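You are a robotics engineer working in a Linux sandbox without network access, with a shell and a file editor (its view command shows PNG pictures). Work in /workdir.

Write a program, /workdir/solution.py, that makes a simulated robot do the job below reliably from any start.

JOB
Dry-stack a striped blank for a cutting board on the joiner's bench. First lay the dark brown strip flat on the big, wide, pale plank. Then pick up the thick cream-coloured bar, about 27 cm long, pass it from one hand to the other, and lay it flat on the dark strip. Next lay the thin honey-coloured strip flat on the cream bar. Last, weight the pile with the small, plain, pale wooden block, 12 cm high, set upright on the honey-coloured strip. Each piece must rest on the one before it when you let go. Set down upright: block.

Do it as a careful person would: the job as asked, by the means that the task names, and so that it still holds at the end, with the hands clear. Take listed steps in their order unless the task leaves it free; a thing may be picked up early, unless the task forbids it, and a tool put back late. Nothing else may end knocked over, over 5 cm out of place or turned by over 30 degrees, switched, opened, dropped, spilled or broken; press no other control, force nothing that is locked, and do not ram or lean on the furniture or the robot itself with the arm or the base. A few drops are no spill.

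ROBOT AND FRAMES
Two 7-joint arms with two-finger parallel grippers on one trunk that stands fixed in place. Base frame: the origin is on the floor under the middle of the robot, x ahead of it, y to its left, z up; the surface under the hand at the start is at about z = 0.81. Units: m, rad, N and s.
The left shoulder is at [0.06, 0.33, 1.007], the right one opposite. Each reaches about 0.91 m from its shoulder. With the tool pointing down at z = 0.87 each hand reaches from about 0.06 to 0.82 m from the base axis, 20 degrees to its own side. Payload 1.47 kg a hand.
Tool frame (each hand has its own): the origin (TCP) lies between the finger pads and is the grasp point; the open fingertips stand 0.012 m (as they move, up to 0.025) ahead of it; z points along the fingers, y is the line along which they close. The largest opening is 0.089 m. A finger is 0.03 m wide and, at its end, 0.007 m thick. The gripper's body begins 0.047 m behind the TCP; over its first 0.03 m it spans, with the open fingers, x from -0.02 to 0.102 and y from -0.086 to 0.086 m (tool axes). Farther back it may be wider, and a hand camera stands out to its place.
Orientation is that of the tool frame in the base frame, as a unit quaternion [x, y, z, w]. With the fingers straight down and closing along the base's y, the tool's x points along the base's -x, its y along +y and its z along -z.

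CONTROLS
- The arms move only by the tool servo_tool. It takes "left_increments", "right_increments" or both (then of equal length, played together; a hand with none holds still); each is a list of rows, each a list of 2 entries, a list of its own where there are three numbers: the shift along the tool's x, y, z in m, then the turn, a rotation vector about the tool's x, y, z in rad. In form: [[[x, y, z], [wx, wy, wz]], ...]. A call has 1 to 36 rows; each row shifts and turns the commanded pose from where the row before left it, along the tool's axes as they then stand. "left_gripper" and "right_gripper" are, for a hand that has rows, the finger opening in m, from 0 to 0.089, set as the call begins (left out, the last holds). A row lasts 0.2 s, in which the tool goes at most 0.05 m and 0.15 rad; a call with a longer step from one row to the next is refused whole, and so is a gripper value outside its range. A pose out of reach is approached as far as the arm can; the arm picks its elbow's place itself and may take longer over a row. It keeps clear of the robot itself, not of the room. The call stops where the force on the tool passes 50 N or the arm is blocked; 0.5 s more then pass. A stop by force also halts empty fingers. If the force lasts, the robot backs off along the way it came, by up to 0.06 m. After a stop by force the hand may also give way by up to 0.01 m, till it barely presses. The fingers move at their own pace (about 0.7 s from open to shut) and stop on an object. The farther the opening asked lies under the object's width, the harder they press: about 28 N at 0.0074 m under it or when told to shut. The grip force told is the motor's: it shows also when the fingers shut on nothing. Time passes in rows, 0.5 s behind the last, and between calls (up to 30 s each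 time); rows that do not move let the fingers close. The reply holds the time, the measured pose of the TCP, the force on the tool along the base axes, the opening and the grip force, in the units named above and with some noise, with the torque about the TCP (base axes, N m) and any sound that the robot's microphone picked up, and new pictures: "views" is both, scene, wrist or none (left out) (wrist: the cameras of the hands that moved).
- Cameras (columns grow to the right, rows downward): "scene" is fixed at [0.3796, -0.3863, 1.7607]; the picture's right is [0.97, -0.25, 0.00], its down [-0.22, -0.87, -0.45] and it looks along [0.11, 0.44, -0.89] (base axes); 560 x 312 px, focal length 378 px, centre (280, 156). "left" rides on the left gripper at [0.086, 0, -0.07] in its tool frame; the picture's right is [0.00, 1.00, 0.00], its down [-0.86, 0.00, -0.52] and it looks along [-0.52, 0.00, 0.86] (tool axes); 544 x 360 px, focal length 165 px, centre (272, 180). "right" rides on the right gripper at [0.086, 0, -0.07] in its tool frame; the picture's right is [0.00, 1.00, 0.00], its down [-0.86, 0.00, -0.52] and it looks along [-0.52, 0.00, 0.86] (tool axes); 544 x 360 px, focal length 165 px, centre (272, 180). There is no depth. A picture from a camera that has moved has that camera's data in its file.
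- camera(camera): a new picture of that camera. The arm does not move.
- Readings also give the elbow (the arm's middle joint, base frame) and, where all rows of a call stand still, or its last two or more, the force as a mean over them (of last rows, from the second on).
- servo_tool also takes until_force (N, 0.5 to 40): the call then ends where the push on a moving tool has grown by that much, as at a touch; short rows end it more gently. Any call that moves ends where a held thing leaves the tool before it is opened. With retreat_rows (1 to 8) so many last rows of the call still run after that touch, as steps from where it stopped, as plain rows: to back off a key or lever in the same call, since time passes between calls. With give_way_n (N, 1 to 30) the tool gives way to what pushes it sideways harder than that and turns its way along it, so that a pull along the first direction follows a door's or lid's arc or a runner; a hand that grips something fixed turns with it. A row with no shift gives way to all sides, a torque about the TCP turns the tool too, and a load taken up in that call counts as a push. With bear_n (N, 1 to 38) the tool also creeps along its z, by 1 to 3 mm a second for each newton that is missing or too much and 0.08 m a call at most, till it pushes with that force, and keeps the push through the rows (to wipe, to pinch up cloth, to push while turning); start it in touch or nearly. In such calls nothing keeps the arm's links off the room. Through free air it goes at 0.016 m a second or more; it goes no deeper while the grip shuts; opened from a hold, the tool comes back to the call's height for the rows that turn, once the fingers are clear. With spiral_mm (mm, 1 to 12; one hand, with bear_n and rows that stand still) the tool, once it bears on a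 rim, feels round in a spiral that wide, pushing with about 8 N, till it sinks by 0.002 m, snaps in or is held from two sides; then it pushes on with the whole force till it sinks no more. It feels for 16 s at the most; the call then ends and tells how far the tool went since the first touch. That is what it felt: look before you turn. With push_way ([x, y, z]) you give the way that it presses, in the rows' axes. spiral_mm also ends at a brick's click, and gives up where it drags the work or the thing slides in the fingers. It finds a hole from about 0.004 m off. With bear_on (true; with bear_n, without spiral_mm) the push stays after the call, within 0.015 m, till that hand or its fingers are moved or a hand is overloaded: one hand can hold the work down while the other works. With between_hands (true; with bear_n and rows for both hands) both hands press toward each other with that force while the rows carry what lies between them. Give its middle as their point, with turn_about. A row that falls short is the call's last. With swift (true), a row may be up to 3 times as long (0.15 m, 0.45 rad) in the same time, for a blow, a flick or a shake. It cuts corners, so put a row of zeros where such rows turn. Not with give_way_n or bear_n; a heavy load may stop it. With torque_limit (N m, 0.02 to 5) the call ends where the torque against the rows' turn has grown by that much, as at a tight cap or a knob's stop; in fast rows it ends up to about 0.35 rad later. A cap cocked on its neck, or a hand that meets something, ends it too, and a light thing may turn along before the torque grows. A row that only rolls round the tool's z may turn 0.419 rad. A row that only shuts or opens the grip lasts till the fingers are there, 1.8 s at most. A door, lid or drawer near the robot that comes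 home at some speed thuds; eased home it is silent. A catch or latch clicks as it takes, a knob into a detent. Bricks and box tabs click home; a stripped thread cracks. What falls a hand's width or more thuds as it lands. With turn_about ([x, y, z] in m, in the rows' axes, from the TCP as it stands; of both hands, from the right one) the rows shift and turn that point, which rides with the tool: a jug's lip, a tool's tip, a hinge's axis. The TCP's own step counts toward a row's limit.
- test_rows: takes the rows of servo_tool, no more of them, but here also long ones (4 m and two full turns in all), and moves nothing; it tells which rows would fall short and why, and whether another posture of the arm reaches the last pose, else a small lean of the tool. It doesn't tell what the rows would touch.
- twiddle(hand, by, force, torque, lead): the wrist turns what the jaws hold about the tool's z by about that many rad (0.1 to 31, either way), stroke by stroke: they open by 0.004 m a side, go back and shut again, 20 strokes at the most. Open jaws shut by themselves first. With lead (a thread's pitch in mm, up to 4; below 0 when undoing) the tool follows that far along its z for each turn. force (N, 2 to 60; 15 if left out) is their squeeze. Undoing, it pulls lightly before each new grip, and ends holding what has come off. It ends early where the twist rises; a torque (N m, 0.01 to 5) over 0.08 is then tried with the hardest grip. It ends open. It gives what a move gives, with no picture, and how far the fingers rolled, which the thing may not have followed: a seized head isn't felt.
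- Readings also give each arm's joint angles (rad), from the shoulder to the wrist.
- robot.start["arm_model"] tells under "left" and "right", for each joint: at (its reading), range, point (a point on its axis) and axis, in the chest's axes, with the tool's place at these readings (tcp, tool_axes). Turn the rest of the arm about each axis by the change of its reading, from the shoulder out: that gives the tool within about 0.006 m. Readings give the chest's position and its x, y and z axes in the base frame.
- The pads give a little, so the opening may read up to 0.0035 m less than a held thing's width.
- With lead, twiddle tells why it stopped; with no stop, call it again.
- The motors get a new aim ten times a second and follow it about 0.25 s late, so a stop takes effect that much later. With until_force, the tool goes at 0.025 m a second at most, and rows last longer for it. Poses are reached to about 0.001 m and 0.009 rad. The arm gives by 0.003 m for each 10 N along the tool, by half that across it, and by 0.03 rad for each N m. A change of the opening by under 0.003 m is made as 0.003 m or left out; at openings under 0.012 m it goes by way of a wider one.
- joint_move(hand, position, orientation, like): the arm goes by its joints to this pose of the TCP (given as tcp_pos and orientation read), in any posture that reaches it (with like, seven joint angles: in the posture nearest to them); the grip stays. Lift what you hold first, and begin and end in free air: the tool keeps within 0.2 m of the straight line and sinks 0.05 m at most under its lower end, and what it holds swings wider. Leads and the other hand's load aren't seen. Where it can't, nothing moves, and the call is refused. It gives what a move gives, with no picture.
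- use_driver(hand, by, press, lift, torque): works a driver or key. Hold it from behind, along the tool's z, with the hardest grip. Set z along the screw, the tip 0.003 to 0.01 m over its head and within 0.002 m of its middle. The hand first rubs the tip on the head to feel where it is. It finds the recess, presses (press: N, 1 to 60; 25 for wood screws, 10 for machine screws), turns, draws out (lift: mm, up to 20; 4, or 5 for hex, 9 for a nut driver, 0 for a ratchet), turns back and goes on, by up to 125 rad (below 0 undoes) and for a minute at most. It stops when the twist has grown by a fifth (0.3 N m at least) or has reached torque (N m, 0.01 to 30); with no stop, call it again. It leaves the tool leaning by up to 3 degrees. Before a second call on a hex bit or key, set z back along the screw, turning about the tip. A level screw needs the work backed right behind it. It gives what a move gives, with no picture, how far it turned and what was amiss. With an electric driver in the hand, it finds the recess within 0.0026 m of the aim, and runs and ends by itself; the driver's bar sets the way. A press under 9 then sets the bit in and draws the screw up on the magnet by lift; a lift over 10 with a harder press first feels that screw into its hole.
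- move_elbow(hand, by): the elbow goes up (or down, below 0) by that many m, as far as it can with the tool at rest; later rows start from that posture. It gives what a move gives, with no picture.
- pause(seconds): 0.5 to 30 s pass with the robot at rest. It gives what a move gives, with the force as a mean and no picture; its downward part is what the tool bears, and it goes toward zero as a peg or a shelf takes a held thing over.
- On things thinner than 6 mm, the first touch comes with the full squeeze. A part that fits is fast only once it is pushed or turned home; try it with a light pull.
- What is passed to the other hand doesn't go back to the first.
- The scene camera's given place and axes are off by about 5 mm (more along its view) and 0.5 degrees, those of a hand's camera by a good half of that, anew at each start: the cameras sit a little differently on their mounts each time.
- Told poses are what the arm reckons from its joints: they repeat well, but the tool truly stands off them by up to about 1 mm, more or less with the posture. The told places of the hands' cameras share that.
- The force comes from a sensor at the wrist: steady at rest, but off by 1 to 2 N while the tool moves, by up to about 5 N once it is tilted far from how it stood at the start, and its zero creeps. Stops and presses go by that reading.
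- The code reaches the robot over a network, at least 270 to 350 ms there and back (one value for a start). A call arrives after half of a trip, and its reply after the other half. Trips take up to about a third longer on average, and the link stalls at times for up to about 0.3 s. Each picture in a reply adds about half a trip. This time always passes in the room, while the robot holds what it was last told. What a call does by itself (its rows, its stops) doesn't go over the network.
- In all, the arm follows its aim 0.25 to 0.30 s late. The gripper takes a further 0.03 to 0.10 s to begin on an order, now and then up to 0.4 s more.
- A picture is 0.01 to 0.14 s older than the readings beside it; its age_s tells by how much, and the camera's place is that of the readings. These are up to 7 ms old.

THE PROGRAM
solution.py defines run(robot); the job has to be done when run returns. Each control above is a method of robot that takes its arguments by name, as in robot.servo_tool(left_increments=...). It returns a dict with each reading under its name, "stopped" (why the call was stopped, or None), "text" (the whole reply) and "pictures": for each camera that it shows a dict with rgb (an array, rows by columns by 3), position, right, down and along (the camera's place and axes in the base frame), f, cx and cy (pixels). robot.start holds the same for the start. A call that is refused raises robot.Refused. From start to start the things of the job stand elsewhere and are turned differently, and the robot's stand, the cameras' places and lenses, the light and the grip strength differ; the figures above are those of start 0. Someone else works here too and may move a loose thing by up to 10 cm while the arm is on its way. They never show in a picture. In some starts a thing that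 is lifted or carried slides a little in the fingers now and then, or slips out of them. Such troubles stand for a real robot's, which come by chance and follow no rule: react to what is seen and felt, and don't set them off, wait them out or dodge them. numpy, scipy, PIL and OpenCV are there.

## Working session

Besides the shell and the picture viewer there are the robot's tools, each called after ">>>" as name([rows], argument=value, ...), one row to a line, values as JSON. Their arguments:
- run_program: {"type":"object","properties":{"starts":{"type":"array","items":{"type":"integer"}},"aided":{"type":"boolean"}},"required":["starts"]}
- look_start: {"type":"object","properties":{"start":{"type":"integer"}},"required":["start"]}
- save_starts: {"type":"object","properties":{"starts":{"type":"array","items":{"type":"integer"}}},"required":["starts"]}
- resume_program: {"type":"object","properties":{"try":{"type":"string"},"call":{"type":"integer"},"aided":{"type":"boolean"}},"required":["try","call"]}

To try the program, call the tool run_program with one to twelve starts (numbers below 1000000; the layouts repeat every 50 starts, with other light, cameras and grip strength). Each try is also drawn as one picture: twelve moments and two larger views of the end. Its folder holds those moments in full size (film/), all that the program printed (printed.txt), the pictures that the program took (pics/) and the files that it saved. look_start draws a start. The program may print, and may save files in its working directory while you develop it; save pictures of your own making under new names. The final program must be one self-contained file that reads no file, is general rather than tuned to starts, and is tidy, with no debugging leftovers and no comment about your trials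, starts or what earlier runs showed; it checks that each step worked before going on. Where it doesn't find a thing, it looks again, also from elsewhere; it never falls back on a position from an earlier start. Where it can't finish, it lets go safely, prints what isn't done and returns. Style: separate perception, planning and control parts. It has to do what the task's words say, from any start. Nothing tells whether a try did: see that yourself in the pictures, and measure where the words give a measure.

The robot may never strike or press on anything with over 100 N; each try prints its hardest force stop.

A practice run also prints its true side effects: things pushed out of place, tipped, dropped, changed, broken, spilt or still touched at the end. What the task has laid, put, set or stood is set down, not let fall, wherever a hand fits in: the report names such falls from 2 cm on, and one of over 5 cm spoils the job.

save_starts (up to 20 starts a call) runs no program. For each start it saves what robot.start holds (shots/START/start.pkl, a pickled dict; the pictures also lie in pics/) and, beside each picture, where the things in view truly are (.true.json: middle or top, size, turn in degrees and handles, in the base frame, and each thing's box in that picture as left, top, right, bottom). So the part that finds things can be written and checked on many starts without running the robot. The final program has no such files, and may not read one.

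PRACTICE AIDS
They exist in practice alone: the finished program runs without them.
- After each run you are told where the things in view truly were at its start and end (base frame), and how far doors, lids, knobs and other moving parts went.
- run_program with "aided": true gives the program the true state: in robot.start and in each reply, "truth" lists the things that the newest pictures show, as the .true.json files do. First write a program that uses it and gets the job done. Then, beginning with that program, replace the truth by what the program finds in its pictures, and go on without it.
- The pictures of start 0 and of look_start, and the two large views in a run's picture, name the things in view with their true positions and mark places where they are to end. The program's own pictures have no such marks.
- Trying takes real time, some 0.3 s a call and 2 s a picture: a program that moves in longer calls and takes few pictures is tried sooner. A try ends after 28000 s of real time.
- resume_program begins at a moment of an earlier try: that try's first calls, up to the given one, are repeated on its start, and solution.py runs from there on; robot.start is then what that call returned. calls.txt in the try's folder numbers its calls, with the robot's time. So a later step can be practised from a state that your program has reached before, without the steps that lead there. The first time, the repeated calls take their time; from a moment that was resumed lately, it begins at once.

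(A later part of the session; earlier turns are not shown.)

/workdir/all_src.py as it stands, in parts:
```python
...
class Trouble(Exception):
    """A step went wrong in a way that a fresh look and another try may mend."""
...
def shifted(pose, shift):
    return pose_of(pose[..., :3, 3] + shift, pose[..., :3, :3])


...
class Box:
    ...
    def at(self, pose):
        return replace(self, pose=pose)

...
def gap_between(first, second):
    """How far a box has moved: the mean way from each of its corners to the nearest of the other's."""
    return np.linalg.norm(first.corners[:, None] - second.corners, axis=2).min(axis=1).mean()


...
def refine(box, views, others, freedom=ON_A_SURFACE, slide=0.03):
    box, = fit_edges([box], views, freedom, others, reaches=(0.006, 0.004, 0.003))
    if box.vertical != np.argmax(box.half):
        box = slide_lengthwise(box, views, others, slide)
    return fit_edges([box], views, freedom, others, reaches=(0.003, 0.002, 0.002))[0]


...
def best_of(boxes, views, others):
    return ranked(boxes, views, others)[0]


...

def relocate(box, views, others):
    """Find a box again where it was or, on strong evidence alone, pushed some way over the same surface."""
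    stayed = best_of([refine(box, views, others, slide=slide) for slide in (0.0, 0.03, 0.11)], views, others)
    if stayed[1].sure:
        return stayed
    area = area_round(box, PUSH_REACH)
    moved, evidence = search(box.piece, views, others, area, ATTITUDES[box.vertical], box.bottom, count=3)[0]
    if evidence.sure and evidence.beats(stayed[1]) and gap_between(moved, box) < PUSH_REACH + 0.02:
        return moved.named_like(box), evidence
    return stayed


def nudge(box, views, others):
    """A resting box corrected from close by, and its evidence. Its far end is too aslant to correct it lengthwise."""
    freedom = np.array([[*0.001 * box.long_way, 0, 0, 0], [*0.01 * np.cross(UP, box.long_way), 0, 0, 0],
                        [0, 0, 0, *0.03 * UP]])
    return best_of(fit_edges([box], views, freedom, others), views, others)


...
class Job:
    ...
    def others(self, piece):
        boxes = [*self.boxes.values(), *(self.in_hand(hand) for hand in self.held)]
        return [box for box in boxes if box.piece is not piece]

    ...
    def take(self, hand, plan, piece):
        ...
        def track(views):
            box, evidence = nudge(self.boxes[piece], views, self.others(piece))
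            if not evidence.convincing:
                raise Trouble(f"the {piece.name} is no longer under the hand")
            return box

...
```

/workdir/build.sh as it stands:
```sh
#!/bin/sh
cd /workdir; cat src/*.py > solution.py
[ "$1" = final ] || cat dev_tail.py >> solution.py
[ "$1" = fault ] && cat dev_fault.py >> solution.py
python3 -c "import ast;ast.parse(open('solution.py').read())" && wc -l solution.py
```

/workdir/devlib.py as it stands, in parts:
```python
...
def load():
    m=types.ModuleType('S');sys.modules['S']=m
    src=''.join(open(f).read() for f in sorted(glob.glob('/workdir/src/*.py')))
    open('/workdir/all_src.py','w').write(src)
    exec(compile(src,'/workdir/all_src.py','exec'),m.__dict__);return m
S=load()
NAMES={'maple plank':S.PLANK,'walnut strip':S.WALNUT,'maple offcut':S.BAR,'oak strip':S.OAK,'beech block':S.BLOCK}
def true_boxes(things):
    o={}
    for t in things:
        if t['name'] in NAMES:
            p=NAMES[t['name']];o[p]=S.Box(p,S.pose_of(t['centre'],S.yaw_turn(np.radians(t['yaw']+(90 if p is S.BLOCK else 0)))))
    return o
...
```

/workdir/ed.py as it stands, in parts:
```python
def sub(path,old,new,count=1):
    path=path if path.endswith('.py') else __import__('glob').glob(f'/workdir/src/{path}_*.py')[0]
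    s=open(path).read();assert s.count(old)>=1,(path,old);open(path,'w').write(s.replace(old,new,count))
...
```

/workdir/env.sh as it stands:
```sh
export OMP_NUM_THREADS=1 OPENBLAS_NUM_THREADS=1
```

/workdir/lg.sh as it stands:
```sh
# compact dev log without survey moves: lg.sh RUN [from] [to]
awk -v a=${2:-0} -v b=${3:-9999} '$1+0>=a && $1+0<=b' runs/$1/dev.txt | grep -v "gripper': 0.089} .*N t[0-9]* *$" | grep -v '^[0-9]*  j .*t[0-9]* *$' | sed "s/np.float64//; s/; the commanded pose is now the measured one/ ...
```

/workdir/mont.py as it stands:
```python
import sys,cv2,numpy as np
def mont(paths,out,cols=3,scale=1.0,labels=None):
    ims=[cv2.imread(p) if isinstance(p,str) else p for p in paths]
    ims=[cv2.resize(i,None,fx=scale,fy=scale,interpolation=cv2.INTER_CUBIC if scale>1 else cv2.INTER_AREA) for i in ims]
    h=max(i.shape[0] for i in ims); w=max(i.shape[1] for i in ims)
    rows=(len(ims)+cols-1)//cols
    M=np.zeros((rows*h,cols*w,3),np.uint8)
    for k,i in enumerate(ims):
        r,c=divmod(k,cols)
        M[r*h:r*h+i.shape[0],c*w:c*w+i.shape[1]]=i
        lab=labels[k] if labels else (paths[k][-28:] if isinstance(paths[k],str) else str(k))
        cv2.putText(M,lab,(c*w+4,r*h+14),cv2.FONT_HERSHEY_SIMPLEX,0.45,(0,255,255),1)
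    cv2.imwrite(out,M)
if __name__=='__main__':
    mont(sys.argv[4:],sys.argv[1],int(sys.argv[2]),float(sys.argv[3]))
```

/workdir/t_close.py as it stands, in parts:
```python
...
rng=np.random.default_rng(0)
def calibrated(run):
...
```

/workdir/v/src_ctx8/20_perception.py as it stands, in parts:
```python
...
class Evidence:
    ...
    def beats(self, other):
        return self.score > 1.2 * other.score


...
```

```bash
cd /workdir && sh lg.sh 020_start234 50 130 | cut -c1-170 | head -70; sed -n 55,62p runs/020_start232/calls.txt | cut -c1-300
```

```text
52 relocate plank 3v moved 1.4 err(-0.0 0.2 0.0 | 0.3) e0.63 t0.91 s0.80 =0.63 [0.2s]
52 relocate dark strip 3v moved 0.5 err(1.0 0.1 0.0 | 0.0) e0.62 t0.89 s1.00 =0.62 [0.1s]
52 ## Laying the cream bar.
52 plan_pick cream bar right 3.1 w60+29 off-65 lean12 camU [2.7s]
52 plan_pick cream bar left 3.1 None [0.9s]
53 . r 9 [ 0.458 -0.217 0.953] F [-0.2 0.2 0.2] op 0.0887 0N t139 
54 relocate cream bar 1v moved 1.0 err(-1.8 -0.3 0.0 | 0.4) e0.54 t0.86 s1.00 =0.54 [0.1s]
56 TRUTH cream bar [0.548, -0.215, 0.821] 0.0 -> [0.493, -0.211, 0.821] 0.0 0
56 . r 8 [ 0.47 -0.216 0.89 ] F [-0.1 0. 0.2] op 0.0887 0N t144 
57 nudge cream bar moved 4.1 err(53.1 -0.3 0.0 | 0.3) e0.32 t0.75 s1.00 =0.32 [0.0s]
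58 . r 3 [ 0.471 -0.211 0.885] F [-0.1 -0.1 0.2] op 0.0887 0N t146 
59 . r 15 {'until_force': 5.0} [ 0.481 -0.211 0.835] F [0. 0.1 0.2] op 0.0887 0N t150 
60 . r 1 {g: 0.045} [ 0.481 -0.211 0.835] F [ 0.1 -0.3 0.2] op 0.0601 28N t152 
61 . r 7 [ 0.48 -0.211 0.862] F [ 0. -0.1 -2.5] op 0.0601 28N t154 
62 check_grip right err(53.9 0.1 -0.2 | 0.4) tilt 0.3/0 e0.22 t0.58 s0.62 =0.20 [0.3s]
62 plan_put 0.8 [0.9s]
63 . r 31 [ 0.479 -0.055 1. ] F [-0.2 -0.1 -2.3] op 0.0601 28N t163 
64 . r 31 [0.487 0.113 0.898] F [-0.1 -0.1 -2.4] op 0.0601 28N t170 
66 check_grip right err(-0.5 53.7 -0.1 | 0.0) tilt 0.4/0 e0.15 t0.79 s0.73 =0.15 [0.8s]
66 plan_pick cream bar left 1.1 w60+29 off+20 lean24 camU [1.7s]
67 . l 29 [0.489 0.248 1.011] F [-0.3 -0.2 -0.3] op 0.0887 0N t180 
69 check_grip right err(-0.9 53.7 3.9 | 0.5) tilt 1.8/0 e0.24 t0.70 s0.81 =0.24 [0.7s]
71 . l 8 [0.489 0.22 0.956] F [-0.2 -0.2 -0.1] op 0.0887 0N t186 
73 check_grip right err(0.0 53.4 2.1 | 0.1) tilt 1.2/0 e0.28 t0.66 s0.66 =0.27 [0.7s]
74 . l 3 [0.489 0.219 0.95 ] F [-0.3 -0.2 -0.1] op 0.0887 0N t190 
75 . l 15 {'until_force': 5.0} [0.488 0.199 0.905] F [-0.2 -0.3 -0.2] op 0.0887 0N t194 
76 . l 1 {g: 0.045} [0.488 0.199 0.905] F [ 1.1 -0.4 -0.5] op 0.0601 28N t196 
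78 . r 13 [0.487 0.086 1.016] F [-0.3 0.1 0.1] op 0.0883 0N t201 
80 plan_put 0.2 [0.3s]
81 . l 3 [0.488 0.199 0.903] F [-0.7 -0.6 -0.1] op 0.0601 28N t212 
83 check_grip left err(1.2 53.8 0.1 | 0.2) tilt 0.7/1 e0.34 t0.60 s0.61 =0.31 [0.7s]
83 nudge dark strip moved 0.9 err(0.4 0.1 0.0 | 0.4) e0.80 t0.66 s0.26 =0.58 [0.0s]
84 . l 9 [0.408 0.199 0.893] F [-0.3 -0.6 0. ] op 0.0601 28N t216 
85 check_grip left err(-0.5 51.9 2.3 | -1.1) tilt 2.1/1 e0.38 t0.68 s0.62 =0.37 [0.5s]
86 . l 4 [0.409 0.201 0.892] F [-0.4 -0.4 -0.1] op 0.0601 28N t219 
87 . l 28 {'until_force': 5.0} [0.41 0.2 0.876] F [-0.2 0.5 0.5] op 0.0601 28N t224 stopped in row 18 (left hand): TOUCH; the commanded pose now lies on the row's line, a
89 . l 13 [0.408 0.246 0.987] F [-0.3 -0.4 -0.5] op 0.0883 0N t228 
94 relocate plank 3v moved 1.2 err(-0.7 0.4 0.0 | 0.1) e0.58 t0.91 s0.97 =0.58 [0.3s]
94 relocate cream bar 3v moved 52.8 err(0.6 -0.2 0.0 | -0.4) e0.52 t0.96 s1.00 =0.52 [0.2s]
94 ## Setback: the cream bar is not seen to rest as it should.
126 relocate plank 12v moved 0.5 err(-0.9 -0.0 0.0 | 0.1) e0.65 t0.87 s1.00 =0.65 [1.2s]
126 relocate block 12v moved 0.3 err(-0.3 0.6 0.0 | 1.0) e0.49 t0.94 s1.00 =0.49 [0.5s]
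126 relocate honey strip 12v moved 0.3 err(-1.2 0.2 0.0 | 0.1) e0.49 t0.93 s1.00 =0.49 [0.7s]
126 relocate cream bar 12v moved 0.9 err(-0.2 0.2 0.0 | -0.3) e0.51 t0.93 s1.00 =0.51 [0.6s]
126 ## Laying the cream bar.
126 plan_pick cream bar left 0.9 w60+29 off+0 lean0 cam- [3.6s]
127 . l 15 [0.412 0.126 0.989] F [-0.5 -0.1 -0.2] op 0.0883 0N t309 
128 relocate cream bar 1v moved 0.5 err(0.1 0.4 0.0 | -0.4) e0.48 t0.93 s1.00 =0.48 [0.1s]
130 . l 8 [0.41 0.127 0.922] F [-0.4 -0.1 -0.1] op 0.0883 0N t314 
55 145.0 s camera
56 146.3 s servo_tool
57 148.7 s servo_tool
58 150.7 s servo_tool
59 152.1 s servo_tool
60 153.1 s joint_move
61 158.5 s servo_tool
62 163.7 s servo_tool
```

```bash
cd /workdir && . ./env.sh && python3 ends.py 020_start228 020_start230 020_start235 020_start232 020_start234 020_start227; cat ends.py
```

```text
"""Montage of the last pictures that the runs took."""
import sys,glob,cv2
from mont import mont
T=[];N=[]
for run in sys.argv[1:]:
    f=sorted(glob.glob(f'runs/{run}/pics/*.png'),key=lambda s:int(s.split('/')[-1].split('_')[0]))
    for p in f[-3:-1]: T.append(cv2.imread(p));N.append(run[4:]+' '+p.split('/')[-1][:-4])
mont(T,'v/a.png',4,0.9,labels=N)
```

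View /workdir/v/a.png

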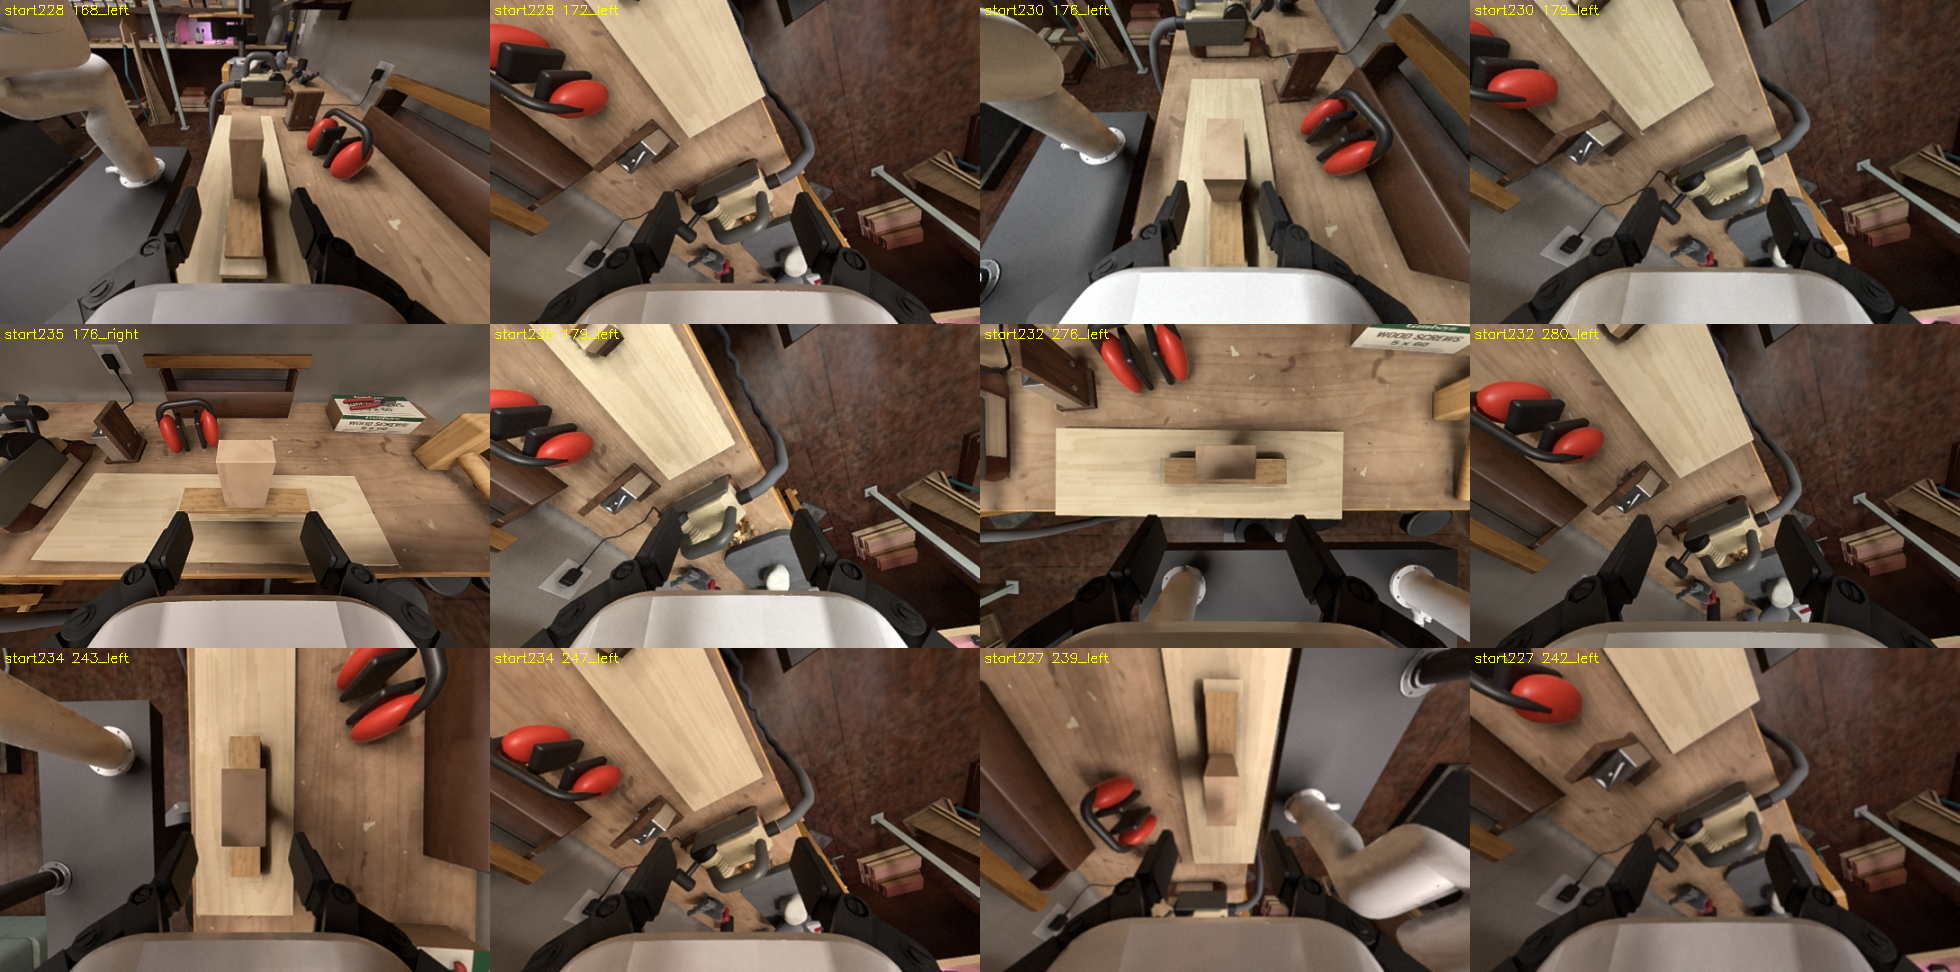

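```bash
cd /workdir && cat devlib.py t_close.py st.py | head -150; cat b_grip3.py | head -60; ls runs | awk -F_ '{print $1}' | uniq -c | tail -12
```

```text
import glob,pickle,importlib,types,sys,numpy as np,cv2
from scipy.spatial.transform import Rotation
def load():
    m=types.ModuleType('S');sys.modules['S']=m
    src=''.join(open(f).read() for f in sorted(glob.glob('/workdir/src/*.py')))
    open('/workdir/all_src.py','w').write(src)
    exec(compile(src,'/workdir/all_src.py','exec'),m.__dict__);return m
S=load()
NAMES={'maple plank':S.PLANK,'walnut strip':S.WALNUT,'maple offcut':S.BAR,'oak strip':S.OAK,'beech block':S.BLOCK}
def true_boxes(things):
    o={}
    for t in things:
        if t['name'] in NAMES:
            p=NAMES[t['name']];o[p]=S.Box(p,S.pose_of(t['centre'],S.yaw_turn(np.radians(t['yaw']+(90 if p is S.BLOCK else 0)))))
    return o
def tool(r,h): return S.pose_of(r[h+'_tcp_pos'],Rotation.from_quat(r[h+'_orientation']).as_matrix())
def views_of(L,start=True):
    st=L[0][1];arms={h:S.Arm(h,st) for h in S.HANDS};cams={h:S.Camera() for h in S.HANDS};V=[]
    for tag,r in L[0 if start else 1:]:
        for h in S.HANDS:
            if h in r.get('pictures',{}):
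                o=S.OTHER[h]
                sp=np.concatenate([arms[o].spheres(np.array(r[o+'_joint angles'])),S.placed_spheres(tool(r,o),S.hand_spheres(r[o+'_opening']))])
                v=S.View(cams[h],r['pictures'][h],tool(r,h),r[h+'_opening'],sp);v.rgb=r['pictures'][h]['rgb'];v.hand=h;V.append(v)
    return V,cams
def draw(v,boxes,k=1.0,mask=True,others=True):
    im=cv2.resize(v.rgb[:,:,::-1].copy(),None,fx=k,fy=k,interpolation=cv2.INTER_CUBIC)
    if mask:
        c,_=cv2.findContours(cv2.resize((v.clear>.5).astype(np.uint8),im.shape[1::-1]),cv2.RETR_LIST,cv2.CHAIN_APPROX_SIMPLE);cv2.drawContours(im,c,-1,(255,100,0),1)
    for b in boxes:
        o=S.Outline.of(b,v,[x for x in boxes if x is not b and x.piece is not b.piece])
        for u in v.project(S.transform(b.pose,o.local))[0]: cv2.circle(im,tuple(np.round(((u+.5)*k-.5)*16).astype(int)),12,(0,255,0),-1,cv2.LINE_AA,4)
    return im
def err(b,t):
    a=np.degrees(np.arctan2(b.axes[1,0],b.axes[0,0])-np.arctan2(t.axes[1,0],t.axes[0,0]));a=(a+90)%180-90
    return '(%5.1f %5.1f %4.1f)'%(*((b.centre-t.centre)[:2]*1e3),a)

def fitted(n,pat='runs/005_start%d'):
    L=pickle.load(open(pat%n+'/log.pkl','rb'));V,cams=views_of(L,False)
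    P,M,W=pickle.load(open(pat%n+'/fit.pkl','rb'))
    for c,m,w in zip(cams.values(),M,W): c.mount=m;c.white=w
    return L,V,[S.Box(p,x) for p,x in zip(S.PILE,P)]
def draw_map(Hm,things,k=4):
    im=cv2.applyColorMap(np.uint8(np.clip((Hm-S.BENCH_Z)/0.2*255,0,255)),cv2.COLORMAP_JET)*(Hm>0)[...,None].astype(np.uint8)
    im=cv2.resize(im,None,fx=k,fy=k,interpolation=cv2.INTER_NEAREST)
    for t in things:
        if 'size' not in t or t['centre'][2]>1.1 or t['centre'][2]<0.8: continue
        c=np.array([[a*t['size'][0]/2,b*t['size'][1]/2,0] for a,b in ((-1,-1),(-1,1),(1,1),(1,-1))])@S.yaw_turn(np.radians(t['yaw'])).T+t['centre']
        cv2.polylines(im,[np.int32((c-S.Clutter.CORNER)[:,[1,0]]/0.01*k)],True,(255,255,255),1)
    return np.ascontiguousarray(im[::-1,::-1])
def load_log(run):
    L=pickle.load(open(f'runs/{run}/log.pkl','rb'))
    for _,_,r in L:
        for p in r.get('pictures',{}).values():
            if p['rgb'].ndim<3: p['rgb']=cv2.imdecode(p['rgb'],1)
    return L
def log_views(L):
    """index -> View, plus cameras; each view has .truth (boxes) and .state"""
    st=L[0][2];arms={h:S.Arm(h,st) for h in S.HANDS};cams={h:S.Camera() for h in S.HANDS};V={};r=st
    for i,(name,k,rep) in enumerate(L):
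        if name!='camera': r=rep
        if name=='camera':
            h=k['camera'];o=S.OTHER[h]
            V[i]=(lambda h=h,o=o,r=r,rep=rep:_mk(cams,arms,h,o,r,rep))
    return V,cams
def _mk(cams,arms,h,o,r,rep):
    sp=np.concatenate([arms[o].spheres(np.array(r[o+'_joint angles'])),S.placed_spheres(tool(r,o),S.hand_spheres(r[o+'_opening']))])
    v=S.View(cams[h],rep['pictures'][h],tool(r,h),min(r[h+'_opening'],.089),sp);v.rgb=rep['pictures'][h]['rgb'];v.hand=h;v.state=r;v.things=rep.get('truth') or [];v.truth=true_boxes(v.things);return v
"""Evidence of true and displaced beliefs in logged single views."""
from devlib import *
rng=np.random.default_rng(0)
def calibrated(run):
    L=load_log(run);V,cams=log_views(L);idx=sorted(V)
    f=f'runs/{run}/cal.pkl'
    first=[V[i]() for i in idx[:12]]
    if not __import__('os').path.exists(f):
        S.find_pieces(first,list(cams.values()));pickle.dump([c.mount for c in cams.values()],open(f,'wb'))
    for c,m in zip(cams.values(),pickle.load(open(f,'rb'))): c.mount=m
    S.balance_white(first)
    return L,V,cams
def parts(box,v,others):
    o=S.Outline.of(box,v,others);s=o.strength(v,box.pose)
    return ' '.join('%.2f/%-3d'%(s[o.follows==a].mean() if (o.follows==a).any() else 0,(o.follows==a).sum()) for a in range(3))
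if __name__=='__main__':
    run=sys.argv[1];L,V,cams=calibrated(run);piece=getattr(S,sys.argv[2])
    for i in map(int,sys.argv[3:]):
        v=V[i]();tb=v.truth;b=tb[piece];oth=[x for x in tb.values() if x is not b]
        f,=S.fit_edges([b],[v],S.ON_A_SURFACE,oth);e=S.weigh(f,[v],oth)
        r,e2=S.relocate(b,[v],oth)
        print(i,'true',err(f,b),parts(f,v,oth),'e%.2f t%.2f s%.2f'%(e.edges,e.tint,e.seen),'| reloc',err(r,b),'%.2f'%e2.score)
        o=[]
        for d in ((.05,0),(-.05,0),(0,.05),(0,-.025),(.03,.03)):
            g=b.at(S.shifted(b.pose,b.axes@(*d,0)));f,=S.fit_edges([g],[v],S.ON_A_SURFACE,oth);e=S.weigh(f,[v],oth);o.append('e%.2f t%.2f'%(e.edges,e.tint))
        print('      ghosts',*o,sep=' | ')
"""A Job restored from a snapshot of a run."""
from devlib import *
P={p.name:p for p in S.PILE}
def restore(run,i,last=False):
    L=pickle.load(open(f'runs/{run}/log.pkl','rb'));sn=[s for s in pickle.load(open(f'runs/{run}/snap.pkl','rb')) if s['i']==i][0]
    class R: start=L[0][2]
    j=S.Job(R());j.body.readings=[r for n,k,r in L[:i+1] if n!='camera'][-1]
    j.boxes={P[n]:S.Box(P[n],x) for n,x in sn['boxes'].items()};j.held={h:(P[n],S.Grasp(**g)) for h,(n,g) in sn['held'].items()}
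    j.laid=[P[n] for n in sn['laid']];j.front=sn['front'];j.clutter=S.Clutter(sn['H']);return j
from b_grip import *
import time
out=[]
for run in sys.argv[2:]:
    for n,h,box,t,vs,oth,th,txt in cases(run):
        if th is None or np.linalg.norm(box.centre-th['centre'])>.08: continue
        t0=time.time();b=S.gripped(box,t,vs,oth)
        out.append(dict(run=run,n=n,piece=box.piece.name,belief=box.pose,th=th,new=b.pose,e=S.weigh(b,vs,oth).edges,dt=time.time()-t0))
    pickle.dump(out,open(f'v/gripn{sys.argv[1]}.pkl','wb'))
      3 009
      1 010
      6 011
      4 012
      6 013
      6 014
     12 015
     10 016
      6 017
     12 018
     12 019
     12 020
```

```bash
cd /workdir && cat > b_push.py <<'EOF'
"""Can the last look tell a lengthwise push?"""
from t_close import *
import re,time
out=[]
P={p.name:p for p in S.PILE}
for run in sys.argv[2:]:
    lines=open(f'runs/{run}/dev.txt').read().splitlines()
    todo=[];last=None
    for l in lines:
        m=re.match(r'(\d+) relocate (.*) 1v',l)
        if m: last=(int(m[1]),m[2])
        m=re.match(r'(\d+) nudge (.*) moved',l)
        if m and last and last[1]==m[2] and int(m[1])-last[0]==3: todo.append((int(m[1]),P[m[2]]));last=None
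    L,V,cams=calibrated(run)
    for i,piece in todo:
        v=V[i]();tb={}
        for k in range(i+1):
            tb.update(true_boxes(L[k][2].get('truth') or []))
        b=tb[piece];oth=[x for x in tb.values() if x is not b]
        th=[t for t in v.things if NAMES.get(t['name']) is piece]
        if not th or th[0].get('tilt',0)>3: continue
        for d in (0.0,0.003,-0.003,0.035,-0.035,0.06,-0.06,0.095,-0.095):
            g=b.at(S.shifted(b.pose,b.long_way*d+rng.normal(size=3)*(.001,.001,0)))
            n,e=S.nudge(g,[v],oth)
            r,e2=S.best_of([S.refine(g,[v],oth,slide=s) for s in (0,0.03,0.11)],[v],oth)
            out.append((run,i,piece.name,d,e.score,e2.score,S.gap_between(r,n),S.gap_between(r,b)))
pickle.dump(out,open(f'v/push{sys.argv[1]}.pkl','wb'))
EOF
. ./env.sh; R=$(ls runs | grep -E '^0(19|20)_'); (python3 b_push.py 0 $(echo "$R" | head -12) & python3 b_push.py 1 $(echo "$R" | tail -12); wait) 2>&1 | tail; python3 - <<'EOF'
import pickle,numpy as np
o=pickle.load(open('/workdir/v/push0.pkl','rb'))+pickle.load(open('/workdir/v/push1.pkl','rb'))
for name in ('dark strip','cream bar','honey strip','block'):
  for ds in ((0,.003),(.035,),(.06,),(.095,)):
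    a=np.array([x[4:] for x in o if x[2]==name and abs(x[3]) in ds])
    conv=a[:,0]>.17
    print(name,ds,len(a),'nudge score',np.round(np.percentile(a[:,0],[0,10,50,90,100]),2),'caught now %.2f'%(~conv).mean(),*['x%.1f: %.2f'%(k,(~conv|((a[:,1]>k*a[:,0])&(a[:,2]>.02))).mean()) for k in (1.0,1.1,1.2,1.3)])
EOF
```

```text
dark strip (0, 0.003) 84 nudge score [0.32 0.38 0.46 0.55 0.67] caught now 0.00 x1.0: 0.01 x1.1: 0.00 x1.2: 0.00 x1.3: 0.00
dark strip (0.035,) 56 nudge score [0.22 0.26 0.34 0.44 0.54] caught now 0.00 x1.0: 0.75 x1.1: 0.75 x1.2: 0.66 x1.3: 0.34
dark strip (0.06,) 56 nudge score [0.18 0.21 0.32 0.45 0.55] caught now 0.00 x1.0: 0.75 x1.1: 0.70 x1.2: 0.59 x1.3: 0.34
dark strip (0.095,) 56 nudge score [0.13 0.15 0.28 0.45 0.51] caught now 0.23 x1.0: 0.77 x1.1: 0.77 x1.2: 0.70 x1.3: 0.55
cream bar (0, 0.003) 93 nudge score [0.35 0.44 0.6  0.64 0.67] caught now 0.00 x1.0: 0.00 x1.1: 0.00 x1.2: 0.00 x1.3: 0.00
cream bar (0.035,) 62 nudge score [0.21 0.33 0.37 0.48 0.51] caught now 0.00 x1.0: 0.87 x1.1: 0.82 x1.2: 0.81 x1.3: 0.71
cream bar (0.06,) 62 nudge score [0.2  0.28 0.37 0.46 0.49] caught now 0.00 x1.0: 0.90 x1.1: 0.85 x1.2: 0.82 x1.3: 0.74
cream bar (0.095,) 62 nudge score [0.15 0.23 0.32 0.46 0.51] caught now 0.02 x1.0: 0.94 x1.1: 0.87 x1.2: 0.81 x1.3: 0.69
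honey strip (0, 0.003) 102 nudge score [0.31 0.42 0.53 0.63 0.7 ] caught now 0.00 x1.0: 0.00 x1.1: 0.00 x1.2: 0.00 x1.3: 0.00
honey strip (0.035,) 68 nudge score [0.23 0.29 0.42 0.51 0.55] caught now 0.00 x1.0: 0.87 x1.1: 0.85 x1.2: 0.76 x1.3: 0.46
honey strip (0.06,) 68 nudge score [0.15 0.25 0.36 0.5  0.54] caught now 0.01 x1.0: 0.91 x1.1: 0.88 x1.2: 0.82 x1.3: 0.57
honey strip (0.095,) 68 nudge score [0.11 0.19 0.29 0.43 0.52] caught now 0.07 x1.0: 0.91 x1.1: 0.91 x1.2: 0.90 x1.3: 0.79
block (0, 0.003) 78 nudge score [0.26 0.32 0.45 0.56 0.66] caught now 0.00 x1.0: 0.00 x1.1: 0.00 x1.2: 0.00 x1.3: 0.00
block (0.035,) 52 nudge score [0.06 0.1  0.14 0.21 0.25] caught now 0.71 x1.0: 0.71 x1.1: 0.71 x1.2: 0.71 x1.3: 0.71
block (0.06,) 52 nudge score [0.02 0.03 0.07 0.11 0.15] caught now 1.00 x1.0: 1.00 x1.1: 1.00 x1.2: 1.00 x1.3: 1.00
block (0.095,) 52 nudge score [0.01 0.02 0.05 0.09 0.13] caught now 1.00 x1.0: 1.00 x1.1: 1.00 x1.2: 1.00 x1.3: 1.00
```

```bash
cd /workdir && cp -r src v/src_ctx9 && python3 - <<'EOF'
from ed import *
sub('25','''def relocate(box, views, others):
    """Find a box again where it was or, on strong evidence alone, pushed some way over the same surface."""
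    stayed = best_of([refine(box, views, others, slide=slide) for slide in (0.0, 0.03, 0.11)], views, others)
''','''def refit(box, views, others):
    """A resting box fitted where it was, or somewhere along its length, and its evidence."""
    return best_of([refine(box, views, others, slide=slide) for slide in (0.0, 0.03, 0.11)], views, others)


def relocate(box, views, others):
    """Find a box again where it was or, on strong evidence alone, pushed some way over the same surface."""
    stayed = refit(box, views, others)
''')
sub('50','''            if not evidence.convincing:
                raise Trouble(f"the {piece.name} is no longer under the hand")
''','''            pushed, rival = refit(self.boxes[piece], views, self.others(piece))
            if not evidence.convincing or (rival.beats(evidence) and gap_between(pushed, box) > 0.02):
                raise Trouble(f"the {piece.name} has moved under the hand")
''')
EOF
./build.sh; sed -n 20,100p src/20_perception.py
```

```text
1869 solution.py
    flat = np.clip(pixels, -10, 1e4).astype(np.float32).reshape(-1, 2)
    padded = np.pad(flat, ((0, 256 - len(flat) % 256), (0, 0))).reshape(-1, 256, 2)
    values = cv2.remap(image, padded, None, cv2.INTER_LINEAR).reshape((-1,) + image.shape[2:])
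    return values[:len(flat)].reshape(pixels.shape[:-1] + image.shape[2:])


def edge_tensor(colour):
    """Per pixel the xx, xy, yy of the colour gradient, scaled so that any clear edge peaks near one."""
    dx, dy = (cv2.Sobel(colour * CHANNEL_WEIGHTS, cv2.CV_32F, *order, scale=1 / 8) for order in ((1, 0), (0, 1)))
    tensor = np.dstack([(dx * dx).sum(axis=2), (dx * dy).sum(axis=2), (dy * dy).sum(axis=2)])
    strongest = cv2.dilate(np.sqrt(tensor[..., 0] + tensor[..., 2]), np.ones((5, 5), np.uint8))
    return tensor / (strongest[..., None] + 0.025) ** 2


def edge_strength(tensor, normals):
    """How strongly an edge runs across each normal, less what runs along it."""
    x, y = normals[..., 0], normals[..., 1]
    across = tensor[..., 0] * x * x + 2 * tensor[..., 1] * x * y + tensor[..., 2] * y * y
    along = tensor[..., 0] + tensor[..., 2] - across
    return np.maximum(np.sqrt(np.maximum(across, 0.0)) - np.sqrt(np.maximum(along, 0.0)), 0.0)


class Camera:
    """What is learnt about one hand camera: how it really sits, and how it shows the plank's colour."""

    def __init__(self):
        self.mount = np.zeros(6)
        self.white = np.zeros(3, np.float32)


class View:
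    """One picture, with the robot masked out of it."""

    def __init__(self, camera, picture, tool, opening, other_arm):
        self.camera = camera
        self.told = pose_of(picture["position"], Rotation.from_matrix(
            np.column_stack([picture[axis] for axis in ("right", "down", "along")])).as_matrix())
        self.f, self.middle = picture["f"], np.array([picture["cx"], picture["cy"]]) - 0.5
        logs = np.log(cv2.GaussianBlur(picture["rgb"].astype(np.float32), (0, 0), 0.7) + 4.0)
        self.colour = np.dstack([logs.mean(axis=2), logs[..., 0] - logs[..., 1], logs[..., 1] - logs[..., 2]])
        self.tints = cv2.GaussianBlur(self.colour @ TINT_AXES.T, (0, 0), 1.0)
        self.edges = edge_tensor(self.colour)
        self.clear = self._without_robot(tool, opening, other_arm)

    @property
    def pose(self):
        return self.told @ twisted(np.eye(4), self.camera.mount)

    @property
    def eye(self):
        return self.pose[:3, 3]

    def rays(self):
        """Per pixel the way it looks in the base frame, one unit deep."""
        rows, columns = np.indices(self.colour.shape[:2])
        local = np.dstack([(np.dstack([columns, rows]) - self.middle) / self.f, np.ones(rows.shape)])
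        return local @ self.pose[:3, :3].T

    def project(self, points):
        pose = self.pose
        local = (points - pose[:3, 3]) @ pose[:3, :3]
        depth = np.maximum(local[..., 2], 1e-3)
        return local[..., :2] / depth[..., None] * self.f + self.middle, depth

    def shows(self, points, others=()):
        """Whether each point is in the picture, with neither the robot nor another piece before it."""
        seen = lookup(self.clear, self.project(points)[0]) > 0.99
        for box in others:
            seen &= ~box.hides(self.eye, points)
        return seen

    def covered_by(self, boxes):
        """Which pixels show one of the boxes or lie just beside it."""
        covered = np.zeros(self.clear.shape, np.uint8)
        for box in boxes:
            pixels, depth = self.project(transform(box.pose, box.edge_points(0.02)[0]))
            if (depth > 0.02).any():
                cv2.fillConvexPoly(covered, cv2.convexHull(np.int32(pixels[depth > 0.02])), 1)
        return cv2.dilate(covered, np.ones((11, 11), np.uint8)) > 0

    def likeness(self, piece, pixels):
```

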